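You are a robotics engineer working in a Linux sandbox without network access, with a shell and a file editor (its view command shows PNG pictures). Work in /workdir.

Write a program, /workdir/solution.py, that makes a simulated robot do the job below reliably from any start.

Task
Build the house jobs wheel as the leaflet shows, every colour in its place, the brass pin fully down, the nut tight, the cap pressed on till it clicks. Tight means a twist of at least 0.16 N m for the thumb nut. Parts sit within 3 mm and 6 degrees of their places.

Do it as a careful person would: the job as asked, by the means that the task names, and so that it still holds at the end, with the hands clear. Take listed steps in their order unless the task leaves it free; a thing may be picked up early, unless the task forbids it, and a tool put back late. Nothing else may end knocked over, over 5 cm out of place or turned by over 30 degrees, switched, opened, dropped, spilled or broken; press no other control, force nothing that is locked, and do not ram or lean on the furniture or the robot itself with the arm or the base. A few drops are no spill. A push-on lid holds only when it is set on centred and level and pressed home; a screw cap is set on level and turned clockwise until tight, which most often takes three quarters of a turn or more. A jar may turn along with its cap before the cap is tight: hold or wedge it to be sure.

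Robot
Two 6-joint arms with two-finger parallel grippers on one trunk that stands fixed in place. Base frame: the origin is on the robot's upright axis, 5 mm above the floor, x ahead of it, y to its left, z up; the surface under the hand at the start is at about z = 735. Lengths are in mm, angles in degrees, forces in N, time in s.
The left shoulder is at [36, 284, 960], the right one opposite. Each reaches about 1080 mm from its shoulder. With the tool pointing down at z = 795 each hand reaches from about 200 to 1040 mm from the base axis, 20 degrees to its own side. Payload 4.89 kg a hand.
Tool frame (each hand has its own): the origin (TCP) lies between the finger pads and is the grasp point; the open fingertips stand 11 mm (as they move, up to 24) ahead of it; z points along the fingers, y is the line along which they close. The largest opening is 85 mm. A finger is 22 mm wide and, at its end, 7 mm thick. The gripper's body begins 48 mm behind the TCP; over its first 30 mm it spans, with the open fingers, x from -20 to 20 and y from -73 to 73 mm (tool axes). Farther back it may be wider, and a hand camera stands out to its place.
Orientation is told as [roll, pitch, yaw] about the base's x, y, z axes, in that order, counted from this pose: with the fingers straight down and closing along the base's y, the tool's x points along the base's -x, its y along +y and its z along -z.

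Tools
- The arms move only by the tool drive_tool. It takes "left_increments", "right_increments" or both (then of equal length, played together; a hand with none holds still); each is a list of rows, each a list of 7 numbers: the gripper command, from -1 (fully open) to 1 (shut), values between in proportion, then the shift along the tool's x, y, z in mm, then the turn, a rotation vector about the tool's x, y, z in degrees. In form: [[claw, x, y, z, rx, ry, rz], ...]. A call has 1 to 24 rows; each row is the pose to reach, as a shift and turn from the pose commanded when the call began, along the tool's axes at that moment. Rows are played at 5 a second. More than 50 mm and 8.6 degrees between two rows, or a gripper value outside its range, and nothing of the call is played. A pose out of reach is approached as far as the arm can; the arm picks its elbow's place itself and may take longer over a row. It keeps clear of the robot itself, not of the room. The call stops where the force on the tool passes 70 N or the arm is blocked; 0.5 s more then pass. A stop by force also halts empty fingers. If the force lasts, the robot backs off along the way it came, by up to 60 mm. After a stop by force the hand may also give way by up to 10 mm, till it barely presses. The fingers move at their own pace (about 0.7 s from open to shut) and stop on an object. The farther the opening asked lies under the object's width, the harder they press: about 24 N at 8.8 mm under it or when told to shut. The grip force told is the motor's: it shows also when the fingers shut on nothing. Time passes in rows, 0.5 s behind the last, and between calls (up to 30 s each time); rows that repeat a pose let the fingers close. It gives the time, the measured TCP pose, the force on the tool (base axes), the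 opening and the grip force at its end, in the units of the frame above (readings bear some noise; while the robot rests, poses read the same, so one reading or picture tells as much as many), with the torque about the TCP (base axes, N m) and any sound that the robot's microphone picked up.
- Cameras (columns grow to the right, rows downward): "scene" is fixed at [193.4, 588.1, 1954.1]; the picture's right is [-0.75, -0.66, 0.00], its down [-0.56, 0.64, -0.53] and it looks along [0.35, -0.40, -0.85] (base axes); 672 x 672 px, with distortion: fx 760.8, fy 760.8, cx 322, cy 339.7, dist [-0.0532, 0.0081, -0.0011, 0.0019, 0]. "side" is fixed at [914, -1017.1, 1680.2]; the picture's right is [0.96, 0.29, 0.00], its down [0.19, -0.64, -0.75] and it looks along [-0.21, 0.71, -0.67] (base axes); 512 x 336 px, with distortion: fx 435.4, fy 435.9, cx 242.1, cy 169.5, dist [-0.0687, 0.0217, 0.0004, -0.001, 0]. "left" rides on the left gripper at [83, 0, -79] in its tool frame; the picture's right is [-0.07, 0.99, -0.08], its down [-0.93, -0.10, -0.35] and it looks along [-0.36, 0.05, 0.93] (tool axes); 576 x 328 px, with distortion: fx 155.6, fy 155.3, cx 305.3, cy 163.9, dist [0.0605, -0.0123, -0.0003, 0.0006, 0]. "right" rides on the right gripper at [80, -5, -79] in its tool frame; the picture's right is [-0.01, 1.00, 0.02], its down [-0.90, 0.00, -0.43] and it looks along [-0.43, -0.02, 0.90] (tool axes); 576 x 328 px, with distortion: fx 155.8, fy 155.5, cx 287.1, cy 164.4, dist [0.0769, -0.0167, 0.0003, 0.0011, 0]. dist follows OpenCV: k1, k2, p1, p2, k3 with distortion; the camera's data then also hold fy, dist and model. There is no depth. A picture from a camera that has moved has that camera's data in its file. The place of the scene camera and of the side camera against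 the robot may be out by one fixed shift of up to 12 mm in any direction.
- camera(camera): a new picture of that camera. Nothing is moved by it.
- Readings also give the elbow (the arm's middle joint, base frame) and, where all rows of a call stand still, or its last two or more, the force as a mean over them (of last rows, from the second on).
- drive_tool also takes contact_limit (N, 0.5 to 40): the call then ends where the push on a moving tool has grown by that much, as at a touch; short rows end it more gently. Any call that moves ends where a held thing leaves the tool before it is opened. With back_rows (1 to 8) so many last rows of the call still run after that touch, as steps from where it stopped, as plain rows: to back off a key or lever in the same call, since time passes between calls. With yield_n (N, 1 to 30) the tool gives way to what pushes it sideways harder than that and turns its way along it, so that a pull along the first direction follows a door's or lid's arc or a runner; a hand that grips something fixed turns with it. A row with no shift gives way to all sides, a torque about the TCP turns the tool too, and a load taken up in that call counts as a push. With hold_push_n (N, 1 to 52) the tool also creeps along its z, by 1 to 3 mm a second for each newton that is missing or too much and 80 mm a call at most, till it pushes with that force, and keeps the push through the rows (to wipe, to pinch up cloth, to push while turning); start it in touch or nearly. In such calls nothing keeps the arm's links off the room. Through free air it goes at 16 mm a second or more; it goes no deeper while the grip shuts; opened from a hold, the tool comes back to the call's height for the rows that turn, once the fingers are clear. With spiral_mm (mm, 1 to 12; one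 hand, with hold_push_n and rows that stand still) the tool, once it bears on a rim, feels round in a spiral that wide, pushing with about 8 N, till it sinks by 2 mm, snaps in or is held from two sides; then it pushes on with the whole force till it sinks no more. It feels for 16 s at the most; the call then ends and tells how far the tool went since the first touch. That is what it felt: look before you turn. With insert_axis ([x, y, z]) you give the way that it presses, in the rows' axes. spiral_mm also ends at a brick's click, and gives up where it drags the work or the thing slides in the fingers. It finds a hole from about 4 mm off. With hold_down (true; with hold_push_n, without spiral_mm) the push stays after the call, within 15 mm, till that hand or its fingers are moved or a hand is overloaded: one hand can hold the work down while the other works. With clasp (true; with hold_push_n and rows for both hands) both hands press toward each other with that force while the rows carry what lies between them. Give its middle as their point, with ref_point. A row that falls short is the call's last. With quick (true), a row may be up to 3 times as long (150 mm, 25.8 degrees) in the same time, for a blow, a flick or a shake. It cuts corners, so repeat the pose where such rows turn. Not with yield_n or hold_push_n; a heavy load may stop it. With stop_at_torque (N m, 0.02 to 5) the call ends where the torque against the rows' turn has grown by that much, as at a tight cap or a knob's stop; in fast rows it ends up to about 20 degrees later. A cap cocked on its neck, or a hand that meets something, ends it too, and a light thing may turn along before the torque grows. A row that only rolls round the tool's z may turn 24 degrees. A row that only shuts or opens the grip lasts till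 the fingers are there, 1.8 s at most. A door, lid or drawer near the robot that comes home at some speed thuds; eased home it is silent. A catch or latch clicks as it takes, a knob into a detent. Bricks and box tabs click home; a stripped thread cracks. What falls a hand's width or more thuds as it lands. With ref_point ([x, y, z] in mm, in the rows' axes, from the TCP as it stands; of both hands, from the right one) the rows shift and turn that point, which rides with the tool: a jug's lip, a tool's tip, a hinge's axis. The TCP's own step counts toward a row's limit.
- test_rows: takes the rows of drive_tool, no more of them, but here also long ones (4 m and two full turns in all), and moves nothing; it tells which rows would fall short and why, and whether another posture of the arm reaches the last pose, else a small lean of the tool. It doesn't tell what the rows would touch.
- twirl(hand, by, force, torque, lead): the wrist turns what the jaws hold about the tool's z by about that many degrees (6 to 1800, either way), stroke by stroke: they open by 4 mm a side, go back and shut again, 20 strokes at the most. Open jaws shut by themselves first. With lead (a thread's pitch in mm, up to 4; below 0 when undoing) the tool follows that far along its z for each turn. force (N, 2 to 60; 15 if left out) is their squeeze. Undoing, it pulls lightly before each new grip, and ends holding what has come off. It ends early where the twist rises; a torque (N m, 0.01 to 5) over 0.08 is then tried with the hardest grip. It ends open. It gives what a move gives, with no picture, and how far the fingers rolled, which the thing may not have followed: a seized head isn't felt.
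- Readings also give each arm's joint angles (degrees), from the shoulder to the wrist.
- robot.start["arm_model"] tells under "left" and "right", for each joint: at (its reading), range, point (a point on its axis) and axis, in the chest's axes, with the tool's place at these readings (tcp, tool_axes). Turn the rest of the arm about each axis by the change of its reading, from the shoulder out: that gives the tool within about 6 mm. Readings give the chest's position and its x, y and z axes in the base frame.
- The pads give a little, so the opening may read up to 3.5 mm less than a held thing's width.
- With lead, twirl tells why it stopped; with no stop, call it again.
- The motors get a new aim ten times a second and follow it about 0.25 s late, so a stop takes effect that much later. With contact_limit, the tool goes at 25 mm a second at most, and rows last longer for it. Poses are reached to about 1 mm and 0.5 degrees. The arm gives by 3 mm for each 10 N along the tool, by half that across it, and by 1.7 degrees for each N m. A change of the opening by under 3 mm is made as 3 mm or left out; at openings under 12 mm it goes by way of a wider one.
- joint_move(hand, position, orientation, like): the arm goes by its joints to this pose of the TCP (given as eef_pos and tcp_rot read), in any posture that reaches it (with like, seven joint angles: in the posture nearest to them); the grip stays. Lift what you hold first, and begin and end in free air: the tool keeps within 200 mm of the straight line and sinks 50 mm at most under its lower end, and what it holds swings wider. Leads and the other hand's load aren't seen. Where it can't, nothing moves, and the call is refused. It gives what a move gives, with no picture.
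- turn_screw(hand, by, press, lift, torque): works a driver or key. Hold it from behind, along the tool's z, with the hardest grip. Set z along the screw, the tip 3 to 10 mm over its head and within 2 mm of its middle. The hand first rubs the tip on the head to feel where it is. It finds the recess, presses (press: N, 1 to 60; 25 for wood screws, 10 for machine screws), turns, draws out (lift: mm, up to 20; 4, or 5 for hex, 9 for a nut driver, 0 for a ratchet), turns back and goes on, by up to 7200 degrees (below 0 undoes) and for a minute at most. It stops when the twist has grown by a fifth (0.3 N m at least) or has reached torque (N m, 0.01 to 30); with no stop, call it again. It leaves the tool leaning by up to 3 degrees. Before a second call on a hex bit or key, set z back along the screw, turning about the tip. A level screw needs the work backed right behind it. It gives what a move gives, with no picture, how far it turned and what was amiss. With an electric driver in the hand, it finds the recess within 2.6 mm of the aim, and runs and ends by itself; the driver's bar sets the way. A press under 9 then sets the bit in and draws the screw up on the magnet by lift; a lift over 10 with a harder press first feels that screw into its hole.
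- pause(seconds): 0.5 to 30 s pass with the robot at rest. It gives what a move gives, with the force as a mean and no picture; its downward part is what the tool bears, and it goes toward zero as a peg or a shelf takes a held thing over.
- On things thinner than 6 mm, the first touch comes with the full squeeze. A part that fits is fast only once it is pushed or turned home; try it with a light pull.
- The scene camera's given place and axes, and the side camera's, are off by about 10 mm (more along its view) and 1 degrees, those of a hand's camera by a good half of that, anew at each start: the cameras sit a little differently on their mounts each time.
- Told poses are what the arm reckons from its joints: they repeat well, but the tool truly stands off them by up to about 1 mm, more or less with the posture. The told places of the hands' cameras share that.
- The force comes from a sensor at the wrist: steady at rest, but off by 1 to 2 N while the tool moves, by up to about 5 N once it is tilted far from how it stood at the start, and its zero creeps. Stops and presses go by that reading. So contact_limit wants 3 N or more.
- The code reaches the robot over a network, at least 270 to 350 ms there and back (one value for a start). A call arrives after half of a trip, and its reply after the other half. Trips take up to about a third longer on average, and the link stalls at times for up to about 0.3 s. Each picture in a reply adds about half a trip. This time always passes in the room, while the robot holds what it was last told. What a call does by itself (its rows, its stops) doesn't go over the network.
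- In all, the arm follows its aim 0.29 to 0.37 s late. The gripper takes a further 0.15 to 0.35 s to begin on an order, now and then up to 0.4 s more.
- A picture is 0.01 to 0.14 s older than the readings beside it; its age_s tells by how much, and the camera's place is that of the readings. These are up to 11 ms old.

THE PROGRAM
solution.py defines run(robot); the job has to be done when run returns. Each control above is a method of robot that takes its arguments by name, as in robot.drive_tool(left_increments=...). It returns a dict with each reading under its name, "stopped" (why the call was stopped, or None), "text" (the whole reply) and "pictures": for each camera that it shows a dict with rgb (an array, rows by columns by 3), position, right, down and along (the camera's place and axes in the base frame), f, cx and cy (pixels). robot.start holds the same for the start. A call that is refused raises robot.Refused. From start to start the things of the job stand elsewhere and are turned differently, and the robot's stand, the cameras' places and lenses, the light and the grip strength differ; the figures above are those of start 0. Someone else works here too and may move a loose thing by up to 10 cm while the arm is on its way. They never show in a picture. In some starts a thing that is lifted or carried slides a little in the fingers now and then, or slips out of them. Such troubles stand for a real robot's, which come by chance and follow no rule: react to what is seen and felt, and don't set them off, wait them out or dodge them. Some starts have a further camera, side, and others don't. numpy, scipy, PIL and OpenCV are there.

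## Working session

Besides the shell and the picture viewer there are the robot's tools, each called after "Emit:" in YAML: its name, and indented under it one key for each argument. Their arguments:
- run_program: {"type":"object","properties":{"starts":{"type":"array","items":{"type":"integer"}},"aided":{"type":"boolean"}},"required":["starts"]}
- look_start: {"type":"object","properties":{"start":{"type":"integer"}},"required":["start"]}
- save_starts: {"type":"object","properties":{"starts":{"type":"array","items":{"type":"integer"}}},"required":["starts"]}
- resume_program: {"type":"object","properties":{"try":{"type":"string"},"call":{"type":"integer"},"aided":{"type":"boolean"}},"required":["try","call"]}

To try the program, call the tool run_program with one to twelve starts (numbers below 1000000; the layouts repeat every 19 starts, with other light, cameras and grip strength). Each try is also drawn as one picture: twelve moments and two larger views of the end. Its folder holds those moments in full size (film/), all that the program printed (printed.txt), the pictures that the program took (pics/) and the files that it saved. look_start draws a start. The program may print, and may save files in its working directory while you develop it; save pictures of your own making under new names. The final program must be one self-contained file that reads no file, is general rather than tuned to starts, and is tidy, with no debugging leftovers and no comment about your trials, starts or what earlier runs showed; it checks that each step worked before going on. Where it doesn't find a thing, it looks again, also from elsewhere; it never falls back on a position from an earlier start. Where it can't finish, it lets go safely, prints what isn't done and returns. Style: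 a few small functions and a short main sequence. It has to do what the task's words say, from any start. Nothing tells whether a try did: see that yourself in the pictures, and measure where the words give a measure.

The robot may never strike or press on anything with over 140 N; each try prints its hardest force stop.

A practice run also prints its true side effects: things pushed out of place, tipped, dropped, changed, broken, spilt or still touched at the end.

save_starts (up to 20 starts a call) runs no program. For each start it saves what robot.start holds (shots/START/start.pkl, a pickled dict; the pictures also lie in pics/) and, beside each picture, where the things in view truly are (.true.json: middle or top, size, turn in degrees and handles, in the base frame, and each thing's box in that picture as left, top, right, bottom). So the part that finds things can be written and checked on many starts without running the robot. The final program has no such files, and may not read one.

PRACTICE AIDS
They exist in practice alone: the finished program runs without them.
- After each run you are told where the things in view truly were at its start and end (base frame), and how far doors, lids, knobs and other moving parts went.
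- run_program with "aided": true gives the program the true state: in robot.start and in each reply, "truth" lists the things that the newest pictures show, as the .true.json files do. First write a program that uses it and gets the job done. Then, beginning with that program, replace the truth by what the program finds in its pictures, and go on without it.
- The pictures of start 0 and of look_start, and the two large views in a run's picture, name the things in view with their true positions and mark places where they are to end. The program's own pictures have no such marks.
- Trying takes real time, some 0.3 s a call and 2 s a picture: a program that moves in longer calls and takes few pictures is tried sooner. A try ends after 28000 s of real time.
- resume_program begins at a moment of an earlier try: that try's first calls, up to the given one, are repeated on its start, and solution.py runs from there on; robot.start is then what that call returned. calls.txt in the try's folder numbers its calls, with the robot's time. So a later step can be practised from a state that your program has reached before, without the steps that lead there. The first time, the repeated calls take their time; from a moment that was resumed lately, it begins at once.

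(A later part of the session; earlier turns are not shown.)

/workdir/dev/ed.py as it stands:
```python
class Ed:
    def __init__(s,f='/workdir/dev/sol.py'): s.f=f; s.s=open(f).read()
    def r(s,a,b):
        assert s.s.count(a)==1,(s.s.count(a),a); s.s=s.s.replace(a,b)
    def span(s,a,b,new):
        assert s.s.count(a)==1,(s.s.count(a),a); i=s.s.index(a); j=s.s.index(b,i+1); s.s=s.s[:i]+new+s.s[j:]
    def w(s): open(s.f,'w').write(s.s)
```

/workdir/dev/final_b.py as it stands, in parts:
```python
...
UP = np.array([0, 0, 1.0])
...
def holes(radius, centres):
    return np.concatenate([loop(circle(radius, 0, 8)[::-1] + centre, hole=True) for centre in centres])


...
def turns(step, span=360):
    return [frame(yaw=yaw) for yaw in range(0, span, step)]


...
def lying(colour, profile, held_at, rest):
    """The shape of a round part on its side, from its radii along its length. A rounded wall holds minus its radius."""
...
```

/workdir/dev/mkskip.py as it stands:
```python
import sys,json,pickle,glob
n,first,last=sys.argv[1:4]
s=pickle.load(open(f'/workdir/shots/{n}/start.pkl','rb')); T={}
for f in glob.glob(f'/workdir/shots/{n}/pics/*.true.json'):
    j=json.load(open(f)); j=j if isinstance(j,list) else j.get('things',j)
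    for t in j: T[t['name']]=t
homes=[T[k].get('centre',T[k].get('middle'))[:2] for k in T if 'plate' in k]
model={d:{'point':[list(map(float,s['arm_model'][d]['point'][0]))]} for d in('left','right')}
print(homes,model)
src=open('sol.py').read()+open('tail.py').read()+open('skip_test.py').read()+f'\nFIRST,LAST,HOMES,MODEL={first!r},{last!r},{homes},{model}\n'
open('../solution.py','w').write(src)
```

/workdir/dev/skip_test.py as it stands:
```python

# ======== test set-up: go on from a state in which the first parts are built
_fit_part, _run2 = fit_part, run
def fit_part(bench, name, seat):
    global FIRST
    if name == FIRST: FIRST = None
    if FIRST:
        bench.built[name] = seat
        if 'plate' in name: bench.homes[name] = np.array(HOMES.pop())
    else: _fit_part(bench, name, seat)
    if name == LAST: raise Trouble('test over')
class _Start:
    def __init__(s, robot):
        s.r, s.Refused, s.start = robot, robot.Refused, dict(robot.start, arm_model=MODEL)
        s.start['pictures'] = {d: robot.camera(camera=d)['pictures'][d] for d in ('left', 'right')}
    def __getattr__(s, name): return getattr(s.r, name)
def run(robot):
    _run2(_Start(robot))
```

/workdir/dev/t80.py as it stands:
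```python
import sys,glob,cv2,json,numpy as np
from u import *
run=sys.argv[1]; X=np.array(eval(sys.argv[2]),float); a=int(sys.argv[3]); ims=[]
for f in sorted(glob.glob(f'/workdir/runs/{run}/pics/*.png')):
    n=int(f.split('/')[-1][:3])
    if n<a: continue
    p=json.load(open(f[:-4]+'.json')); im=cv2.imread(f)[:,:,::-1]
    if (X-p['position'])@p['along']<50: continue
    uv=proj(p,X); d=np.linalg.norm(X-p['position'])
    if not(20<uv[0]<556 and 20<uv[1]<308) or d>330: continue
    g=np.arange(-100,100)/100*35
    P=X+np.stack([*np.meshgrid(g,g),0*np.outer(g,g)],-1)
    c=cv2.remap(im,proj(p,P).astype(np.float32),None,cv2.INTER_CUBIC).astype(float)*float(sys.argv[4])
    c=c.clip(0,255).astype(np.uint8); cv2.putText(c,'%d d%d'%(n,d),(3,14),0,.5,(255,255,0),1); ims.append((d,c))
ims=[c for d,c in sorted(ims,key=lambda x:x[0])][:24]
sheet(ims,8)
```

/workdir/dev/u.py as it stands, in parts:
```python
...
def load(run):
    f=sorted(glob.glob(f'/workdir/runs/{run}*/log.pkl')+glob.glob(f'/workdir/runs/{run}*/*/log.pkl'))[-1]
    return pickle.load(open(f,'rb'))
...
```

View /workdir/v/a.png

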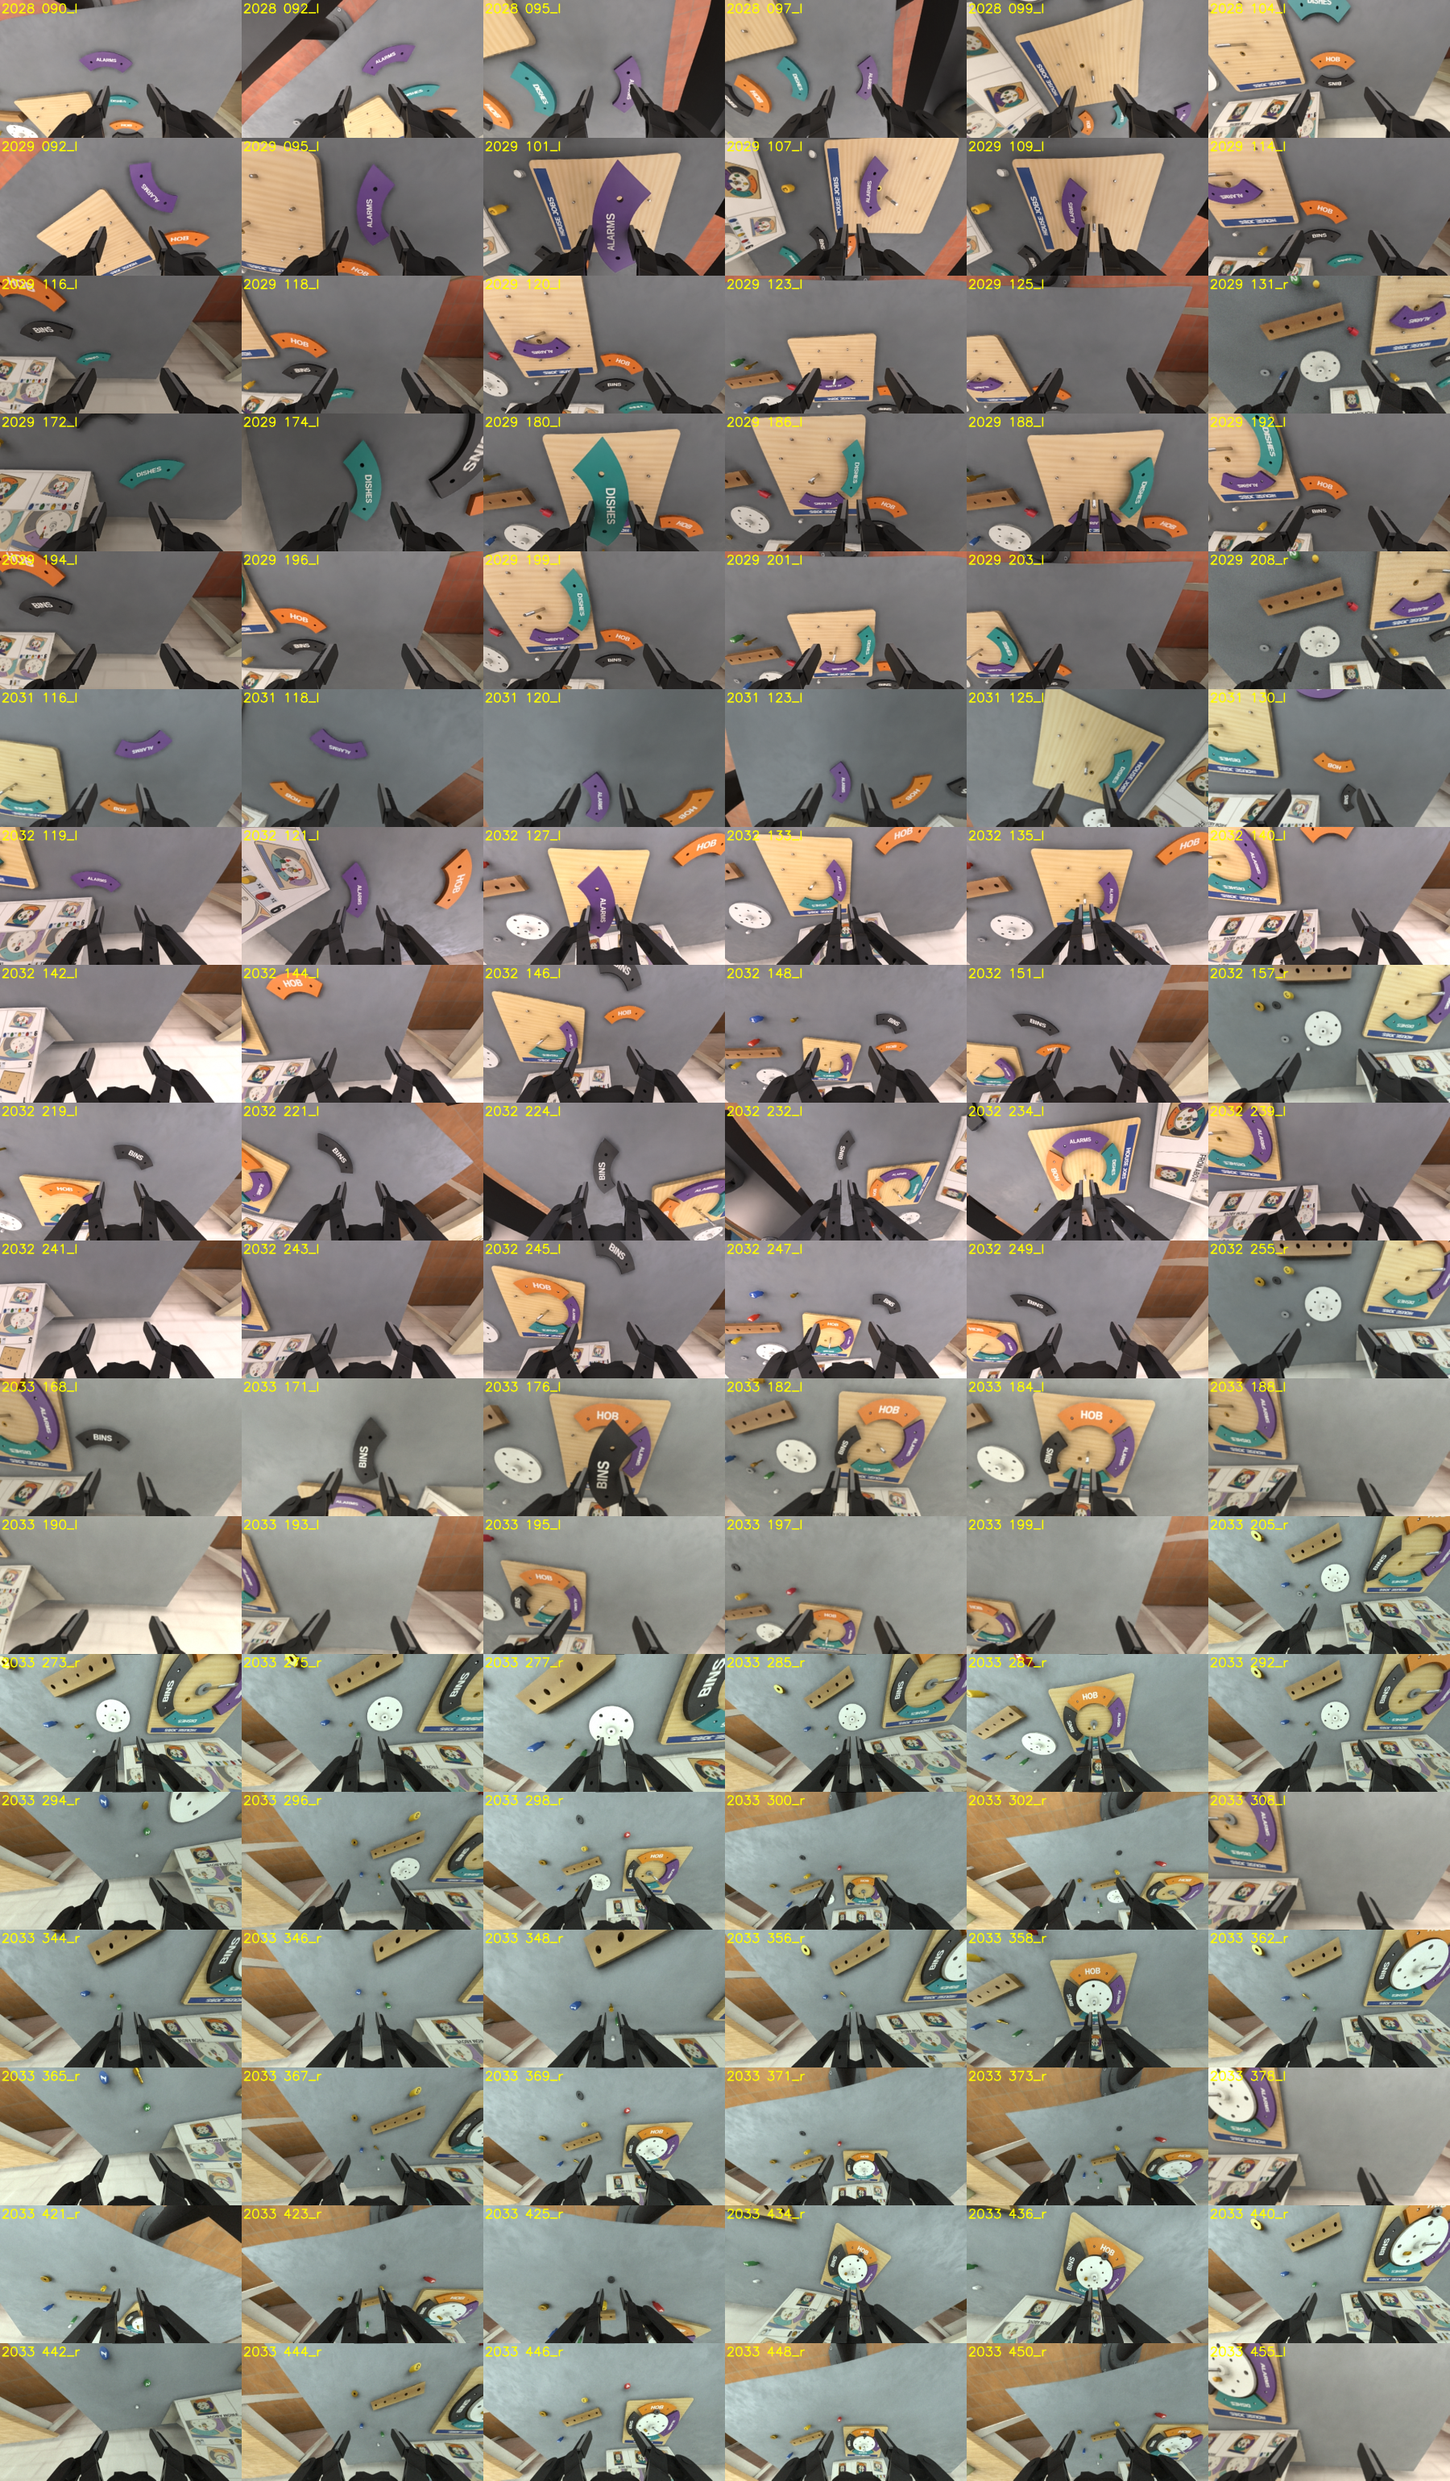

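Emit:
run_program:
  starts: [2037,2038,2039,2040,2041,2042,2043,3014,3015,3018,3021,3022]
  aided: false

```text
start 2037: the program ran to its end; ended at 974 s after 437 calls; force stops 0; side effects: none; picture: runs/033_start2037/film.png
truly, at the start (base frame, mm): jobs board middle [663.0, 57.0, 784.0], turned -104.0 degrees; alarms plate middle [752.0, 381.0, 752.0], turned 81.0 degrees; bins plate middle [906.0, 368.0, 752.0], turned 10.0 degrees; hob plate middle [504.0, 311.0, 752.0], turned -91.0 degrees; dishes plate middle [632.0, 353.0, 752.0], turned 75.0 degrees; spacer middle [748.0, -476.0, 752.0], turned 109.0 degrees; rota wheel middle [703.0, -197.0, 758.0], turned -95.0 degrees; washer middle [639.0, -303.0, 750.0], turned -176.0 degrees; room peg middle [452.0, -40.0, 764.0], turned 44.0 degrees; room peg middle [853.0, -355.0, 764.0], turned -174.0 degrees; room peg middle [432.0, -296.0, 764.0], turned 21.0 degrees; room peg middle [781.0, -318.0, 764.0], turned 106.0 degrees; stop pin middle [902.0, -330.0, 766.0], turned -127.0 degrees; thumb nut middle [989.0, -246.0, 755.0], turned -1.0 degrees; end cap middle [715.0, -318.0, 755.0], turned 125.0 degrees; peg holder middle [532.0, -222.0, 757.0], turned -102.0 degrees
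truly, at the end (base frame, mm): jobs board middle [665.0, 56.0, 784.0], turned -104.0 degrees; alarms plate middle [736.0, 39.0, 766.0], turned -104.0 degrees; bins plate middle [631.0, -26.0, 766.0], turned 167.0 degrees; hob plate middle [566.0, 81.0, 766.0], turned 76.0 degrees; dishes plate middle [671.0, 145.0, 766.0], turned -14.0 degrees; spacer middle [651.0, 60.0, 766.0], turned 157.0 degrees; rota wheel middle [651.0, 60.0, 781.0], turned -104.0 degrees; washer middle [651.0, 60.0, 794.0], turned -145.0 degrees; room peg middle [703.0, 48.0, 783.0], turned 45.0 degrees; room peg middle [638.0, 8.0, 783.0], turned -144.0 degrees; room peg middle [599.0, 73.0, 783.0], turned 51.0 degrees; room peg middle [663.0, 113.0, 783.0], turned 138.0 degrees; stop pin middle [668.0, 30.0, 772.0], turned -177.0 degrees; thumb nut middle [651.0, 60.0, 803.0], turned -105.0 degrees; end cap middle [651.0, 60.0, 818.0], turned 157.0 degrees; peg holder middle [532.0, -222.0, 757.0], turned -102.0 degrees

start 2038: the program ran to its end; ended at 1030 s after 476 calls; force stops 0; side effects: none; picture: runs/033_start2038/film.png
truly, at the start (base frame, mm): jobs board middle [655.0, 72.0, 772.0], turned -95.0 degrees; alarms plate middle [881.0, 325.0, 737.0], turned 6.0 degrees; bins plate middle [425.0, 413.0, 737.0], turned 53.0 degrees; hob plate middle [608.0, 355.0, 737.0], turned -86.0 degrees; dishes plate middle [693.0, 332.0, 737.0], turned -101.0 degrees; spacer middle [437.0, -363.0, 737.0], turned -22.0 degrees; rota wheel middle [739.0, -193.0, 744.0], turned -81.0 degrees; washer middle [690.0, -411.0, 735.0], turned 50.0 degrees; room peg middle [412.0, -184.0, 750.0], turned -46.0 degrees; room peg middle [726.0, -361.0, 750.0],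 turned -30.0 degrees; room peg middle [501.0, -296.0, 750.0], turned -102.0 degrees; room peg middle [608.0, -181.0, 750.0], turned 170.0 degrees; stop pin middle [530.0, -225.0, 752.0], turned -91.0 degrees; thumb nut middle [658.0, -309.0, 740.0], turned 75.0 degrees; end cap middle [935.0, -218.0, 740.0], turned 28.0 degrees; peg holder middle [562.0, -235.0, 742.0], turned -91.0 degrees
truly, at the end (base frame, mm): jobs board middle [654.0, 72.0, 772.0], turned -94.0 degrees; alarms plate middle [735.0, 66.0, 752.0], turned -94.0 degrees; bins plate middle [631.0, -25.0, 752.0], turned 176.0 degrees; hob plate middle [541.0, 80.0, 752.0], turned 85.0 degrees; dishes plate middle [645.0, 171.0, 752.0], turned -4.0 degrees; spacer middle [639.0, 74.0, 752.0], turned 19.0 degrees; rota wheel middle [639.0, 74.0, 768.0], turned -94.0 degrees; washer middle [639.0, 74.0, 783.0], turned -87.0 degrees; room peg middle [698.0, 70.0, 771.0], turned -35.0 degrees; room peg middle [635.0, 15.0, 771.0], turned 9.0 degrees; room peg middle [580.0, 78.0, 771.0], turned -61.0 degrees; room peg middle [643.0, 133.0, 771.0], turned -133.0 degrees; stop pin middle [664.0, 45.0, 759.0], turned -139.0 degrees; thumb nut middle [638.0, 73.0, 793.0], turned -125.0 degrees; end cap middle [638.0, 73.0, 810.0], turned -37.0 degrees; peg holder middle [562.0, -235.0, 742.0], turned -91.0 degrees

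start 2039: the program ran to its end; ended at 954 s after 436 calls; force stops 0; side effects: none; picture: runs/033_start2039/film.png
truly, at the start (base frame, mm): jobs board middle [657.0, -5.0, 773.0], turned -103.0 degrees; alarms plate middle [906.0, 279.0, 743.0], turned 135.0 degrees; bins plate middle [456.0, 271.0, 743.0], turned -73.0 degrees; hob plate middle [707.0, 280.0, 743.0], turned 103.0 degrees; dishes plate middle [547.0, 290.0, 743.0], turned 115.0 degrees; spacer middle [366.0, -208.0, 743.0], turned -41.0 degrees; rota wheel middle [753.0, -312.0, 749.0], turned 178.0 degrees; washer middle [462.0, -336.0, 741.0], turned 173.0 degrees; room peg middle [510.0, -217.0, 754.0], turned 144.0 degrees; room peg middle [654.0, -455.0, 754.0], turned -176.0 degrees; room peg middle [907.0, -319.0, 754.0], turned -174.0 degrees; room peg middle [449.0, 123.0, 754.0], turned 32.0 degrees; stop pin middle [614.0, -198.0, 756.0], turned 92.0 degrees; thumb nut middle [894.0, -429.0, 745.0], turned 101.0 degrees; end cap middle [414.0, -275.0, 745.0], turned 27.0 degrees; peg holder middle [599.0, -355.0, 747.0], turned -109.0 degrees
truly, at the end (base frame, mm): jobs board middle [656.0, -5.0, 773.0], turned -103.0 degrees; alarms plate middle [728.0, -21.0, 756.0], turned -103.0 degrees; bins plate middle [624.0, -86.0, 756.0], turned 167.0 degrees; hob plate middle [558.0, 17.0, 756.0], turned 77.0 degrees; dishes plate middle [662.0, 81.0, 756.0], turned -13.0 degrees; spacer middle [643.0, -2.0, 756.0], turned -24.0 degrees; rota wheel middle [643.0, -2.0, 770.0], turned 168.0 degrees; washer middle [643.0, -2.0, 783.0], turned -157.0 degrees; room peg middle [694.0, -13.0, 772.0], turned 146.0 degrees; room peg middle [632.0, -53.0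, 773.0], turned -133.0 degrees; room peg middle [592.0, 9.0, 773.0], turned -139.0 degrees; room peg middle [654.0, 49.0, 772.0], turned 22.0 degrees; stop pin middle [661.0, -31.0, 762.0], turned 32.0 degrees; thumb nut middle [643.0, -2.0, 793.0], turned 110.0 degrees; end cap middle [643.0, -2.0, 807.0], turned 58.0 degrees; peg holder middle [599.0, -355.0, 747.0], turned -109.0 degrees

start 2040: the program ran to its end; ended at 826 s after 426 calls; force stops 0; side effects: none; picture: runs/033_start2040/film.png
truly, at the start (base frame, mm): jobs board middle [657.0, -115.0, 780.0], turned -95.0 degrees; dishes plate middle [810.0, 200.0, 745.0], turned 77.0 degrees; bins plate middle [479.0, 142.0, 745.0], turned -109.0 degrees; hob plate middle [592.0, 176.0, 745.0], turned 79.0 degrees; alarms plate middle [703.0, 129.0, 745.0], turned -101.0 degrees; spacer middle [929.0, -450.0, 745.0], turned -146.0 degrees; rota wheel middle [709.0, -361.0, 752.0], turned -88.0 degrees; washer middle [302.0, -208.0, 743.0], turned 123.0 degrees; room peg middle [420.0, -190.0, 758.0], turned -86.0 degrees; room peg middle [582.0, -387.0, 758.0], turned 77.0 degrees; room peg middle [485.0, -448.0, 758.0], turned -75.0 degrees; room peg middle [332.0, -353.0, 758.0], turned -105.0 degrees; stop pin middle [590.0, -624.0, 760.0], turned 134.0 degrees; thumb nut middle [370.0, -461.0, 748.0], turned -102.0 degrees; end cap middle [726.0, -514.0, 748.0], turned 43.0 degrees; peg holder middle [546.0, -406.0, 750.0], turned -81.0 degrees
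truly, at the end (base frame, mm): jobs board middle [657.0, -115.0, 780.0], turned -95.0 degrees; dishes plate middle [739.0, -122.0, 760.0], turned -95.0 degrees; bins plate middle [633.0, -212.0, 760.0], turned 175.0 degrees; hob plate middle [544.0, -105.0, 760.0], turned 85.0 degrees; alarms plate middle [650.0, -16.0, 760.0], turned -5.0 degrees; spacer middle [584.0, -154.0, 770.0], turned 86.0 degrees; rota wheel middle [709.0, -361.0, 752.0], turned -88.0 degrees; washer middle [302.0, -208.0, 743.0], turned 123.0 degrees; room peg middle [420.0, -190.0, 758.0], turned -86.0 degrees; room peg middle [582.0, -387.0, 758.0], turned 77.0 degrees; room peg middle [485.0, -448.0, 758.0], turned -75.0 degrees; room peg middle [332.0, -353.0, 758.0], turned -105.0 degrees; stop pin middle [590.0, -624.0, 760.0], turned 134.0 degrees; thumb nut middle [370.0, -461.0, 748.0], turned -102.0 degrees; end cap middle [726.0, -514.0, 748.0], turned 43.0 degrees; peg holder middle [546.0, -406.0, 750.0], turned -81.0 degrees
Not done: spacer, wheel, pin, washer, nut, cap, blue peg, green peg, yellow peg, red peg (the spacer was not found).

start 2041: the program ran to its end; ended at 970 s after 443 calls; force stops 0; side effects: none; picture: runs/033_start2041/film.png
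truly, at the start (base frame, mm): jobs board middle [807.0, 54.0, 779.0], turned -90.0 degrees; alarms plate middle [992.0, 337.0, 747.0], turned -91.0 degrees; bins plate middle [899.0, 279.0, 747.0], turned -76.0 degrees; hob plate middle [742.0, 349.0, 747.0], turned -66.0 degrees; dishes plate middle [588.0, 300.0, 747.0], turned 22.0 degrees; spacer middle [1033.0, -382.0, 747.0], turned -100.0 degrees; rota wheel middle [878.0, -231.0, 753.0], turned -83.0 degrees; washer middle [858.0, -434.0, 745.0], turned -50.0 degrees; room peg middle [714.0, -395.0, 759.0], turned -143.0 degrees; room peg middle [656.0, -357.0, 759.0], turned 23.0 degrees; room peg middle [795.0, -127.0, 759.0], turned -90.0 degrees; room peg middle [586.0, 112.0, 759.0], turned -50.0 degrees; stop pin middle [939.0, -377.0, 761.0], turned 176.0 degrees; thumb nut middle [817.0, -348.0, 750.0], turned 113.0 degrees; end cap middle [788.0, -457.0, 750.0], turned -143.0 degrees; peg holder middle [714.0, -241.0, 752.0], turned -90.0 degrees
truly, at the end (base frame, mm): jobs board middle [809.0, 52.0, 779.0], turned -90.0 degrees; alarms plate middle [883.0, 53.0, 761.0], turned -89.0 degrees; bins plate middle [795.0, -37.0, 761.0], turned -180.0 degrees; hob plate middle [707.0, 51.0, 761.0], turned 90.0 degrees; dishes plate middle [794.0, 139.0, 761.0], turned 0.0 degrees; spacer middle [795.0, 52.0, 761.0], turned -70.0 degrees; rota wheel middle [795.0, 52.0, 776.0], turned -91.0 degrees; washer middle [795.0, 52.0, 788.0], turned -5.0 degrees; room peg middle [849.0, 51.0, 777.0], turned -100.0 degrees; room peg middle [795.0, -2.0, 777.0], turned 31.0 degrees; room peg middle [741.0, 53.0, 778.0], turned -77.0 degrees; room peg middle [796.0, 105.0, 777.0], turned -78.0 degrees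; stop pin middle [819.0, 27.0, 767.0], turned 14.0 degrees; thumb nut middle [794.0, 52.0, 798.0], turned 142.0 degrees; end cap middle [794.0, 52.0, 813.0], turned -112.0 degrees

start 2042: the program ran to its end; ended at 934 s after 423 calls; force stops 0; side effects: none; picture: runs/033_start2042/film.png
truly, at the start (base frame, mm): jobs board middle [646.0, -90.0, 770.0], turned -103.0 degrees; dishes plate middle [391.0, 108.0, 736.0], turned 7.0 degrees; bins plate middle [864.0, 203.0, 736.0], turned -73.0 degrees; hob plate middle [775.0, 156.0, 736.0], turned -106.0 degrees; alarms plate middle [633.0, 189.0, 736.0], turned -101.0 degrees; spacer middle [509.0, -563.0, 736.0], turned 4.0 degrees; rota wheel middle [696.0, -349.0, 743.0], turned -81.0 degrees; washer middle [846.0, -458.0, 734.0], turned 127.0 degrees; room peg middle [823.0, -544.0, 749.0], turned 25.0 degrees; room peg middle [543.0, -548.0, 749.0], turned -108.0 degrees; room peg middle [661.0, -540.0, 749.0], turned 56.0 degrees; room peg middle [451.0, -276.0, 749.0], turned -67.0 degrees; stop pin middle [866.0, -400.0, 751.0], turned 23.0 degrees; thumb nut middle [719.0, -547.0, 739.0], turned -126.0 degrees; end cap middle [691.0, -519.0, 739.0], turned -24.0 degrees; peg holder middle [569.0, -410.0, 741.0], turned -76.0 degrees
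truly, at the end (base frame, mm): jobs board middle [646.0, -91.0, 770.0], turned -103.0 degrees; dishes plate middle [723.0, -108.0, 751.0], turned -103.0 degrees; bins plate middle [611.0, -179.0, 751.0], turned 167.0 degrees; hob plate middle [539.0, -66.0, 751.0], turned 77.0 degrees; alarms plate middle [651.0, 4.0, 751.0], turned -13.0 degrees; spacer middle [631.0, -87.0, 751.0], turned 41.0 degrees; rota wheel middle [631.0, -87.0, 767.0], turned -12.0 degrees; washer middle [631.0, -87.0, 780.0], turned 160.0 degrees; room peg middle [687.0, -99.0, 769.0], turned 60.0 degrees; room peg middle [619.0, -142.0, 769.0], turned -46.0 degrees; room peg middle [576.0, -75.0, 769.0], turned 104.0 degrees; room peg middle [643.0, -31.0, 769.0], turned -34.0 degrees; stop pin middle [651.0, -118.0, 757.0], turned -26.0 degrees; thumb nut middle [631.0, -87.0, 791.0], turned 164.0 degrees; end cap middle [631.0, -87.0, 807.0], turned -6.0 degrees; peg holder middle [569.0, -410.0, 741.0], turned -76.0 degrees

start 2043: the program ran to its end; ended at 1120 s after 506 calls; force stops 0; side effects: none; picture: runs/033_start2043/film.png
truly, at the start (base frame, mm): jobs board middle [809.0, 93.0, 774.0], turned -92.0 degrees; alarms plate middle [870.0, 339.0, 740.0], turned -95.0 degrees; bins plate middle [781.0, 335.0, 740.0], turned -80.0 degrees; hob plate middle [605.0, 328.0, 740.0], turned -22.0 degrees; dishes plate middle [956.0, 361.0, 740.0], turned -97.0 degrees; spacer middle [655.0, -230.0, 740.0], turned -179.0 degrees; rota wheel middle [864.0, -221.0, 747.0], turned -76.0 degrees; washer middle [805.0, -450.0, 738.0], turned 154.0 degrees; room peg middle [562.0, -119.0, 753.0], turned -61.0 degrees; room peg middle [613.0, -33.0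, 753.0], turned 66.0 degrees; room peg middle [808.0, -397.0, 753.0], turned 47.0 degrees; room peg middle [676.0, -374.0, 753.0], turned 26.0 degrees; stop pin middle [886.0, -357.0, 755.0], turned -71.0 degrees; thumb nut middle [1010.0, -383.0, 743.0], turned 127.0 degrees; end cap middle [957.0, -333.0, 744.0], turned 3.0 degrees; peg holder middle [727.0, -222.0, 758.0], turned -62.0 degrees
truly, at the end (base frame, mm): jobs board middle [810.0, 93.0, 774.0], turned -92.0 degrees; alarms plate middle [888.0, 91.0, 755.0], turned -92.0 degrees; bins plate middle [791.0, 0.0, 755.0], turned 178.0 degrees; hob plate middle [701.0, 96.0, 755.0], turned 89.0 degrees; dishes plate middle [798.0, 187.0, 755.0], turned -2.0 degrees; spacer middle [795.0, 94.0, 755.0], turned -150.0 degrees; rota wheel middle [795.0, 94.0, 771.0], turned -92.0 degrees; washer middle [795.0, 94.0, 784.0], turned -176.0 degrees; room peg middle [852.0, 92.0, 773.0], turned -33.0 degrees; room peg middle [793.0, 37.0, 773.0], turned 80.0 degrees; room peg middle [738.0, 96.0, 773.0], turned 89.0 degrees; room peg middle [797.0, 151.0, 773.0], turned 100.0 degrees; stop pin middle [820.0, 66.0, 761.0], turned -107.0 degrees; thumb nut middle [795.0, 94.0, 795.0], turned -147.0 degrees; end cap middle [795.0, 94.0, 812.0], turned 31.0 degrees

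start 3014: the program ran to its end; ended at 955 s after 431 calls; force stops 0; side effects: none; picture: runs/033_start3014/film.png
truly, at the start (base frame, mm): jobs board middle [662.0, 106.0, 768.0], turned -111.0 degrees; dishes plate middle [892.0, 454.0, 735.0], turned -132.0 degrees; bins plate middle [511.0, 403.0, 735.0], turned 8.0 degrees; hob plate middle [777.0, 378.0, 735.0], turned -106.0 degrees; alarms plate middle [679.0, 345.0, 735.0], turned -107.0 degrees; spacer middle [911.0, -252.0, 735.0], turned 113.0 degrees; rota wheel middle [725.0, -213.0, 742.0], turned -90.0 degrees; washer middle [461.0, -150.0, 734.0], turned -104.0 degrees; room peg middle [585.0, -407.0, 748.0], turned -179.0 degrees; room peg middle [712.0, -395.0, 748.0], turned -130.0 degrees; room peg middle [417.0, -167.0, 748.0], turned 106.0 degrees; room peg middle [434.0, -123.0, 748.0], turned 11.0 degrees; stop pin middle [588.0, -347.0, 750.0], turned -55.0 degrees; thumb nut middle [871.0, -305.0, 738.0], turned -116.0 degrees; end cap middle [757.0, -349.0, 738.0], turned 158.0 degrees; peg holder middle [528.0, -162.0, 740.0], turned -83.0 degrees
truly, at the end (base frame, mm): jobs board middle [662.0, 106.0, 768.0], turned -111.0 degrees; dishes plate middle [732.0, 78.0, 749.0], turned -111.0 degrees; bins plate middle [617.0, 27.0, 749.0], turned 159.0 degrees; hob plate middle [564.0, 143.0, 749.0], turned 69.0 degrees; alarms plate middle [680.0, 194.0, 749.0], turned -21.0 degrees; spacer middle [649.0, 111.0, 749.0], turned 153.0 degrees; rota wheel middle [649.0, 111.0, 764.0], turned -21.0 degrees; washer middle [649.0, 111.0, 778.0], turned -50.0 degrees; room peg middle [700.0, 91.0, 766.0], turned -143.0 degrees; room peg middle [629.0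, 61.0, 767.0], turned -91.0 degrees; room peg middle [598.0, 131.0, 767.0], turned 117.0 degrees; room peg middle [669.0, 162.0, 766.0], turned 24.0 degrees; stop pin middle [663.0, 79.0, 756.0], turned 51.0 degrees; thumb nut middle [648.0, 111.0, 787.0], turned 71.0 degrees; end cap middle [648.0, 111.0, 803.0], turned -162.0 degrees; peg holder middle [528.0, -162.0, 740.0], turned -83.0 degrees

start 3015: the program ran to its end; ended at 988 s after 443 calls; force stops 0; side effects: none; picture: runs/033_start3015/film.png
truly, at the start (base frame, mm): 
truly, at the end (base frame, mm):

start 3018: the program ran to its end; ended at 953 s after 436 calls; force stops 0; side effects: none; picture: runs/033_start3018/film.png
truly, at the start (base frame, mm): jobs board middle [757.0, 41.0, 770.0], turned -88.0 degrees; dishes plate middle [968.0, 440.0, 738.0], turned 29.0 degrees; bins plate middle [621.0, 356.0, 738.0], turned -86.0 degrees; hob plate middle [774.0, 453.0, 738.0], turned -82.0 degrees; alarms plate middle [470.0, 198.0, 738.0], turned -101.0 degrees; spacer middle [1047.0, -236.0, 738.0], turned 5.0 degrees; rota wheel middle [824.0, -217.0, 744.0], turned -70.0 degrees; washer middle [888.0, -355.0, 736.0], turned -130.0 degrees; room peg middle [598.0, -394.0, 750.0], turned -25.0 degrees; room peg middle [579.0, -136.0, 750.0], turned -70.0 degrees; room peg middle [602.0, -261.0, 750.0], turned 127.0 degrees; room peg middle [810.0, -326.0, 750.0], turned 173.0 degrees; stop pin middle [824.0, -398.0, 752.0], turned -151.0 degrees; thumb nut middle [559.0, -342.0, 740.0], turned -179.0 degrees; end cap middle [1028.0, -185.0, 741.0], turned 94.0 degrees; peg holder middle [678.0, -242.0, 742.0], turned -84.0 degrees
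truly, at the end (base frame, mm): jobs board middle [757.0, 42.0, 770.0], turned -89.0 degrees; dishes plate middle [832.0, 44.0, 752.0], turned -88.0 degrees; bins plate middle [745.0, -49.0, 752.0], turned -178.0 degrees; hob plate middle [651.0, 39.0, 752.0], turned 91.0 degrees; alarms plate middle [739.0, 131.0, 752.0], turned 2.0 degrees; spacer middle [742.0, 42.0, 752.0], turned 38.0 degrees; rota wheel middle [742.0, 42.0, 767.0], turned -88.0 degrees; washer middle [742.0, 41.0, 780.0], turned -99.0 degrees; room peg middle [797.0, 44.0, 769.0], turned 4.0 degrees; room peg middle [744.0, -13.0, 769.0], turned -38.0 degrees; room peg middle [687.0, 40.0, 769.0], turned 160.0 degrees; room peg middle [740.0, 97.0, 769.0], turned -139.0 degrees; stop pin middle [768.0, 17.0, 758.0], turned -159.0 degrees; thumb nut middle [742.0, 41.0, 790.0], turned 51.0 degrees; end cap middle [742.0, 41.0, 806.0], turned 69.0 degrees; peg holder middle [678.0, -242.0, 742.0], turned -84.0 degrees

start 3021: the program ran to its end; ended at 1037 s after 466 calls; force stops 0; side effects: none; picture: runs/033_start3021/film.png
truly, at the start (base frame, mm): jobs board middle [678.0, 77.0, 770.0], turned -93.0 degrees; dishes plate middle [443.0, 299.0, 739.0], turned -14.0 degrees; bins plate middle [707.0, 303.0, 739.0], turned 90.0 degrees; hob plate middle [606.0, 319.0, 739.0], turned -57.0 degrees; alarms plate middle [846.0, 365.0, 739.0], turned 82.0 degrees; spacer middle [799.0, -405.0, 739.0], turned -133.0 degrees; rota wheel middle [731.0, -204.0, 745.0], turned -67.0 degrees; washer middle [412.0, -228.0, 737.0], turned -10.0 degrees; room peg middle [738.0, -440.0, 751.0], turned 155.0 degrees; room peg middle [808.0, -320.0, 751.0], turned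 13.0 degrees; room peg middle [512.0, -233.0, 751.0], turned -98.0 degrees; room peg middle [472.0, -53.0, 751.0], turned 7.0 degrees; stop pin middle [751.0, -341.0, 753.0], turned -9.0 degrees; thumb nut middle [570.0, -451.0, 741.0], turned -104.0 degrees; end cap middle [917.0, -342.0, 742.0], turned 11.0 degrees; peg holder middle [602.0, -276.0, 743.0], turned -74.0 degrees
truly, at the end (base frame, mm): jobs board middle [676.0, 77.0, 770.0], turned -93.0 degrees; dishes plate middle [748.0, 74.0, 752.0], turned -93.0 degrees; bins plate middle [658.0, -8.0, 752.0], turned 177.0 degrees; hob plate middle [576.0, 81.0, 752.0], turned 87.0 degrees; alarms plate middle [666.0, 164.0, 752.0], turned -3.0 degrees; spacer middle [663.0, 79.0, 752.0], turned -89.0 degrees; rota wheel middle [662.0, 79.0, 767.0], turned -2.0 degrees; washer middle [662.0, 78.0, 780.0], turned 5.0 degrees; room peg middle [715.0, 77.0, 769.0], turned -164.0 degrees; room peg middle [661.0, 26.0, 769.0], turned 56.0 degrees; room peg middle [610.0, 80.0, 769.0], turned -71.0 degrees; room peg middle [664.0, 132.0, 769.0], turned 23.0 degrees; stop pin middle [686.0, 53.0, 758.0], turned -48.0 degrees; thumb nut middle [662.0, 78.0, 789.0], turned -150.0 degrees; end cap middle [662.0, 78.0, 804.0], turned 41.0 degrees; peg holder middle [602.0, -276.0, 743.0], turned -74.0 degrees

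start 3022: the program ran to its end; ended at 1085 s after 523 calls; force stops 0; side effects: none; picture: runs/033_start3022/film.png
truly, at the start (base frame, mm): jobs board middle [672.0, 25.0, 778.0], turned 79.0 degrees; alarms plate middle [948.0, 396.0, 745.0], turned 66.0 degrees; bins plate middle [845.0, 274.0, 745.0], turned -82.0 degrees; hob plate middle [533.0, 273.0, 745.0], turned -173.0 degrees; dishes plate middle [745.0, 341.0, 745.0], turned -94.0 degrees; spacer middle [917.0, -254.0, 745.0], turned 147.0 degrees; rota wheel middle [786.0, -226.0, 752.0], turned -65.0 degrees; washer middle [593.0, -422.0, 743.0], turned -163.0 degrees; room peg middle [1018.0, -299.0, 758.0], turned -178.0 degrees; room peg middle [906.0, -363.0, 758.0], turned 99.0 degrees; room peg middle [519.0, -352.0, 758.0], turned -174.0 degrees; room peg middle [727.0, -409.0, 758.0], turned 62.0 degrees; stop pin middle [527.0, -206.0, 760.0], turned -43.0 degrees; thumb nut middle [784.0, -433.0, 748.0], turned -110.0 degrees; end cap middle [788.0, -342.0, 748.0], turned -145.0 degrees; peg holder middle [624.0, -269.0, 750.0], turned -97.0 degrees
truly, at the end (base frame, mm): jobs board middle [672.0, 25.0, 778.0], turned 79.0 degrees; alarms plate middle [596.0, 39.0, 759.0], turned 79.0 degrees; bins plate middle [704.0, 113.0, 759.0], turned -11.0 degrees; hob plate middle [778.0, 4.0, 759.0], turned -101.0 degrees; dishes plate middle [669.0, -70.0, 759.0], turned 169.0 degrees; spacer middle [687.0, 22.0, 759.0], turned 166.0 degrees; rota wheel middle [687.0, 21.0, 775.0], turned -11.0 degrees; washer middle [687.0, 22.0, 789.0], turned -175.0 degrees; room peg middle [632.0, 33.0, 777.0], turned -129.0 degrees; room peg middle [698.0, 77.0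, 777.0], turned 138.0 degrees; room peg middle [743.0, 10.0, 777.0], turned -142.0 degrees; room peg middle [676.0, -34.0, 777.0], turned 109.0 degrees; stop pin middle [667.0, 52.0, 766.0], turned -91.0 degrees; thumb nut middle [687.0, 22.0, 799.0], turned 32.0 degrees; end cap middle [687.0, 22.0, 815.0], turned -111.0 degrees; peg holder middle [624.0, -269.0, 750.0], turned -97.0 degrees
```

```bash
cd /workdir/dev; python t80.py 033_start2040 '(584,-154,774)' 250 1; python - <<'E'
import glob,json,numpy as np
d='/workdir/runs/033_start2040'
F=[f for f in sorted(glob.glob(d+'/pics/*.png')) if '/000_' not in f]
z=np.array([json.load(open(f[:-4]+'.json'))['position'][2] for f in F])
S=[i for i in range(len(F)-6) if np.ptp(z[[i+1,i+3,i+4,i+5,i+6]])<3 and z[i]<z[i+1]-10 and z[i+2]<z[i+1]-10]
cams=[l for l in open(d+'/calls.txt') if 'camera' in l]
for i in S: print(F[i][-13:],cams[i].strip())
E
```

```text
032_right.png 25 61.5 s camera
/074_left.png 58 126.4 s camera
/135_left.png 110 228.4 s camera
152_right.png 125 252.6 s camera
185_right.png 155 310.1 s camera
/202_left.png 170 335.0 s camera
304_right.png 264 519.5 s camera
/320_left.png 279 544.1 s camera
361_right.png 318 622.0 s camera
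/377_left.png 333 646.8 s camera
418_right.png 372 722.6 s camera
/434_left.png 387 747.1 s camera
```

View /workdir/v/a.png

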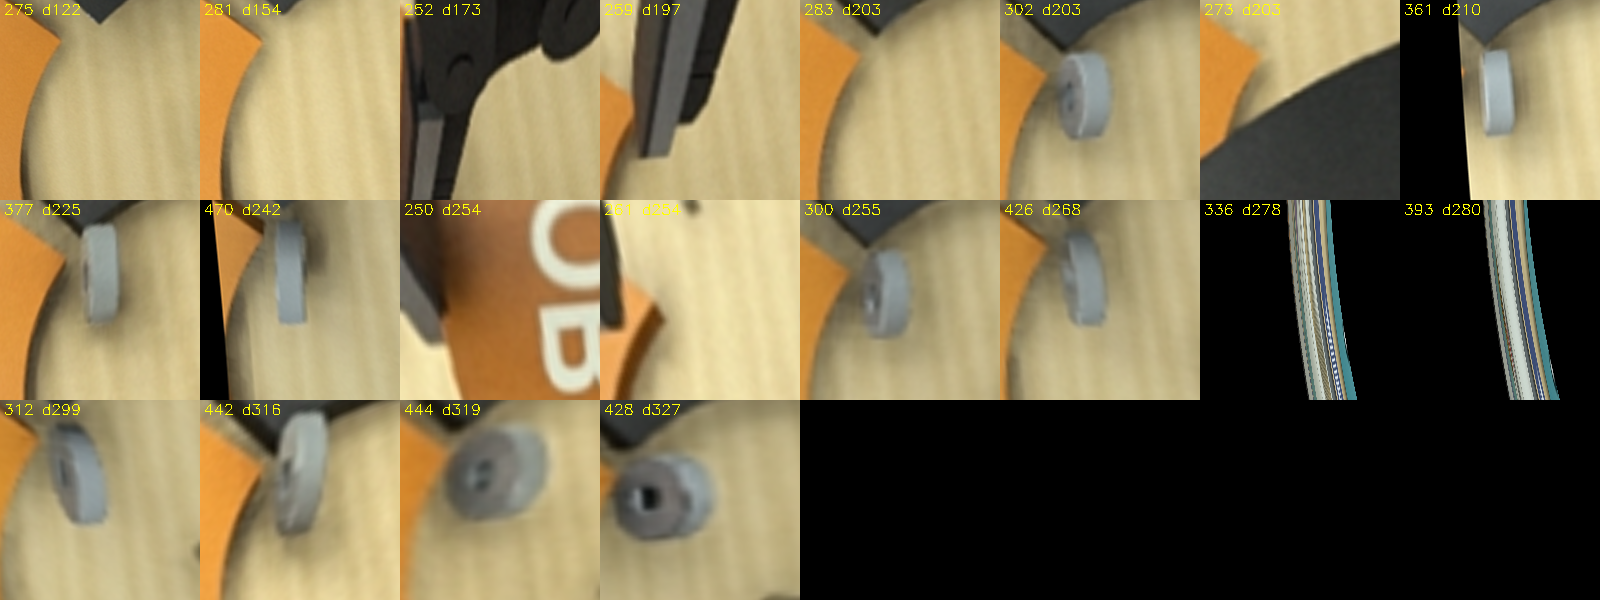

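```bash
cd /workdir/dev; python - <<'E'
from ed import Ed
e=Ed()
e.r("def lying(colour, profile, held_at, rest):","def lying(colour, profile, held_at, rest, low=1.5):")
e.r("turns(12), 1.5, turns(180), rest,","turns(12), low, turns(180), rest,")
e.r("""holes(4.9, [8.8 * UP])])], 30, 9, 60.6),""","""holes(4.9, [8.8 * UP])]),
                    lying('grey', [(0, 15), (8.8, 15)], 4.4, 9, low=8)], 30, 9, 60.6),""")
e.w()
E
sed -n 256,264p ../runs/033_start2040/calls.txt; python mkskip.py 7 spacer wheel
```

```text
256 509.8 s drive_tool
257 511.2 s drive_tool
258 513.0 s drive_tool
259 514.7 s drive_tool
260 515.0 s camera
261 516.8 s drive_tool
262 517.1 s camera
263 519.2 s drive_tool
264 519.5 s camera
[[810.0, 200.0], [479.0, 142.0], [592.0, 176.0], [703.0, 129.0]] {'left': {'point': [[60.0, 420.0, 0.0]]}, 'right': {'point': [[60.0, -420.0, 0.0]]}}
```

Emit:
resume_program:
  try: "033_start2040"
  call: 263
  aided: true

```text
start 2040: the program ran to its end; ended at 2977 s after 939 calls; force stops 0; side effects: none; picture: runs/034_start2040/film.png
truly, at the start (base frame, mm): jobs board middle [657.0, -115.0, 780.0], turned -95.0 degrees; dishes plate middle [810.0, 200.0, 745.0], turned 77.0 degrees; bins plate middle [479.0, 142.0, 745.0], turned -109.0 degrees; hob plate middle [592.0, 176.0, 745.0], turned 79.0 degrees; alarms plate middle [703.0, 129.0, 745.0], turned -101.0 degrees; spacer middle [929.0, -450.0, 745.0], turned -146.0 degrees; rota wheel middle [709.0, -361.0, 752.0], turned -88.0 degrees; washer middle [302.0, -208.0, 743.0], turned 123.0 degrees; room peg middle [420.0, -190.0, 758.0], turned -86.0 degrees; room peg middle [582.0, -387.0, 758.0], turned 77.0 degrees; room peg middle [485.0, -448.0, 758.0], turned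 -75.0 degrees; room peg middle [332.0, -353.0, 758.0], turned -105.0 degrees; stop pin middle [590.0, -624.0, 760.0], turned 134.0 degrees; thumb nut middle [370.0, -461.0, 748.0], turned -102.0 degrees; end cap middle [726.0, -514.0, 748.0], turned 43.0 degrees; peg holder middle [546.0, -406.0, 750.0], turned -81.0 degrees
truly, at the end (base frame, mm): jobs board middle [657.0, -115.0, 780.0], turned -95.0 degrees; dishes plate middle [739.0, -122.0, 760.0], turned -95.0 degrees; bins plate middle [633.0, -212.0, 760.0], turned 175.0 degrees; hob plate middle [544.0, -105.0, 760.0], turned 85.0 degrees; alarms plate middle [650.0, -16.0, 760.0], turned -5.0 degrees; spacer middle [584.0, -154.0, 770.0], turned 86.0 degrees; rota wheel middle [709.0, -361.0, 752.0], turned -88.0 degrees; washer middle [302.0, -208.0, 743.0], turned 123.0 degrees; room peg middle [420.0, -190.0, 758.0], turned -86.0 degrees; room peg middle [582.0, -387.0, 758.0], turned 77.0 degrees; room peg middle [485.0, -448.0, 758.0], turned -75.0 degrees; room peg middle [332.0, -353.0, 758.0], turned -105.0 degrees; stop pin middle [590.0, -624.0, 760.0], turned 134.0 degrees; thumb nut middle [370.0, -461.0, 748.0], turned -102.0 degrees; end cap middle [726.0, -514.0, 748.0], turned 43.0 degrees; peg holder middle [546.0, -406.0, 750.0], turned -81.0 degrees
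Not done: spacer, wheel, pin, washer, nut, cap, blue peg, green peg, yellow peg, red peg (the spacer could not be fitted).
real 2128 clock 2976.7 troubles 11 drops 0 spirals 0 snap 0
```

```bash
cd /workdir/dev; grep -v -e '    >' -e locate -e ' board ' -e sits -e seen ../runs/034_start2040/log.txt | awk '!/match/ || $4>.45' | cut -c1-130 | sed -n 6,40p
```

```text
  56   627 ===== spacer
  74   666 seek spacer 0.60 [710.   582.   740.35] None
  78   674 seek spacer 0.56 [736.   618.   740.35] None
  83   688 seek spacer 0.44 [ 714.   -516.    740.15] None
  87   697   match 0.57 [ 718.46 -360.15  740.15] 0.47 0
  87   697 seek spacer 0.42 [ 644.   -394.    740.15] None
  92   711 seek spacer 0.41 [814.   708.   740.35] None
  97   726   match 0.53 [ 712.54 -359.65  745.34] 0.47 0
  97   726 seek spacer 0.41 [ 716.   -434.    740.15] None
 130   788 seek spacer 0.57 [666.   588.   740.35] None
 135   808   match 0.48 [ 791.81 -166.35  754.29] 0.50 1
 135   808   match 0.51 [ 796.62 -118.45  766.64] 0.56 1
 135   808   match 0.54 [ 796.36 -119.95  775.53] 0.50 1
 135   808 seek spacer 0.52 [ 840.45 -217.7   763.83] None
 140   831   match 0.48 [522.82 759.17 740.35] 0.38 1
 140   831 seek spacer 0.49 [696.   624.   740.35] None
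 145   852   match 0.49 [ 794.86 -161.12  740.15] 0.67 1
 145   852 seek spacer 0.46 [ 834.45 -165.7   753.16] ([ 794.86 -161.12  740.15] 1)
 149   860   match 0.46 [ 793.03 -164.62  748.43] 0.61 1
 149   860 seek spacer 0.46 [ 794.86 -161.12  740.15] ([ 796.1  -105.62  761.03] 1)
 153   878   match 0.48 [ 797.29 -112.71  750.05] 0.39 1
 153   878 seek spacer 0.46 [ 834.45 -165.7   753.16] None
 157   896 seek spacer 0.44 [800.45 -99.7  753.16] ([ 791.97 -160.97  756.31] 1)
 161   904 seek spacer 0.44 [ 791.97 -160.97  756.31] ([ 792.26 -163.78  751.31] 1)
 161   904 plan 547.57 0.54 (-6.22 -40.00 -90.00)
 163   910 TROUBLE the part has moved
 167   916   truth-part [-58.33 -40.31  10.1 ] [584.0, -154.0, 770.0] yaw 86.00 tilt 90
 167   916 ===== spacer
 186   955 seek spacer 0.57 [666.   588.   740.35] None
 191   975   match 0.49 [ 792.86 -165.81  753.6 ] 0.50 1
 191   975   match 0.52 [ 797.71 -105.93  766.33] 0.44 1
 191   975   match 0.53 [ 796.53 -119.79  775.49] 0.44 1
 191   975 seek spacer 0.52 [ 840.45 -217.7   763.83] None
 196   997 seek spacer 0.49 [696.   624.   740.35] None
 201  1018   match 0.49 [ 797.17 -113.84  755.47] 0.44 1
```

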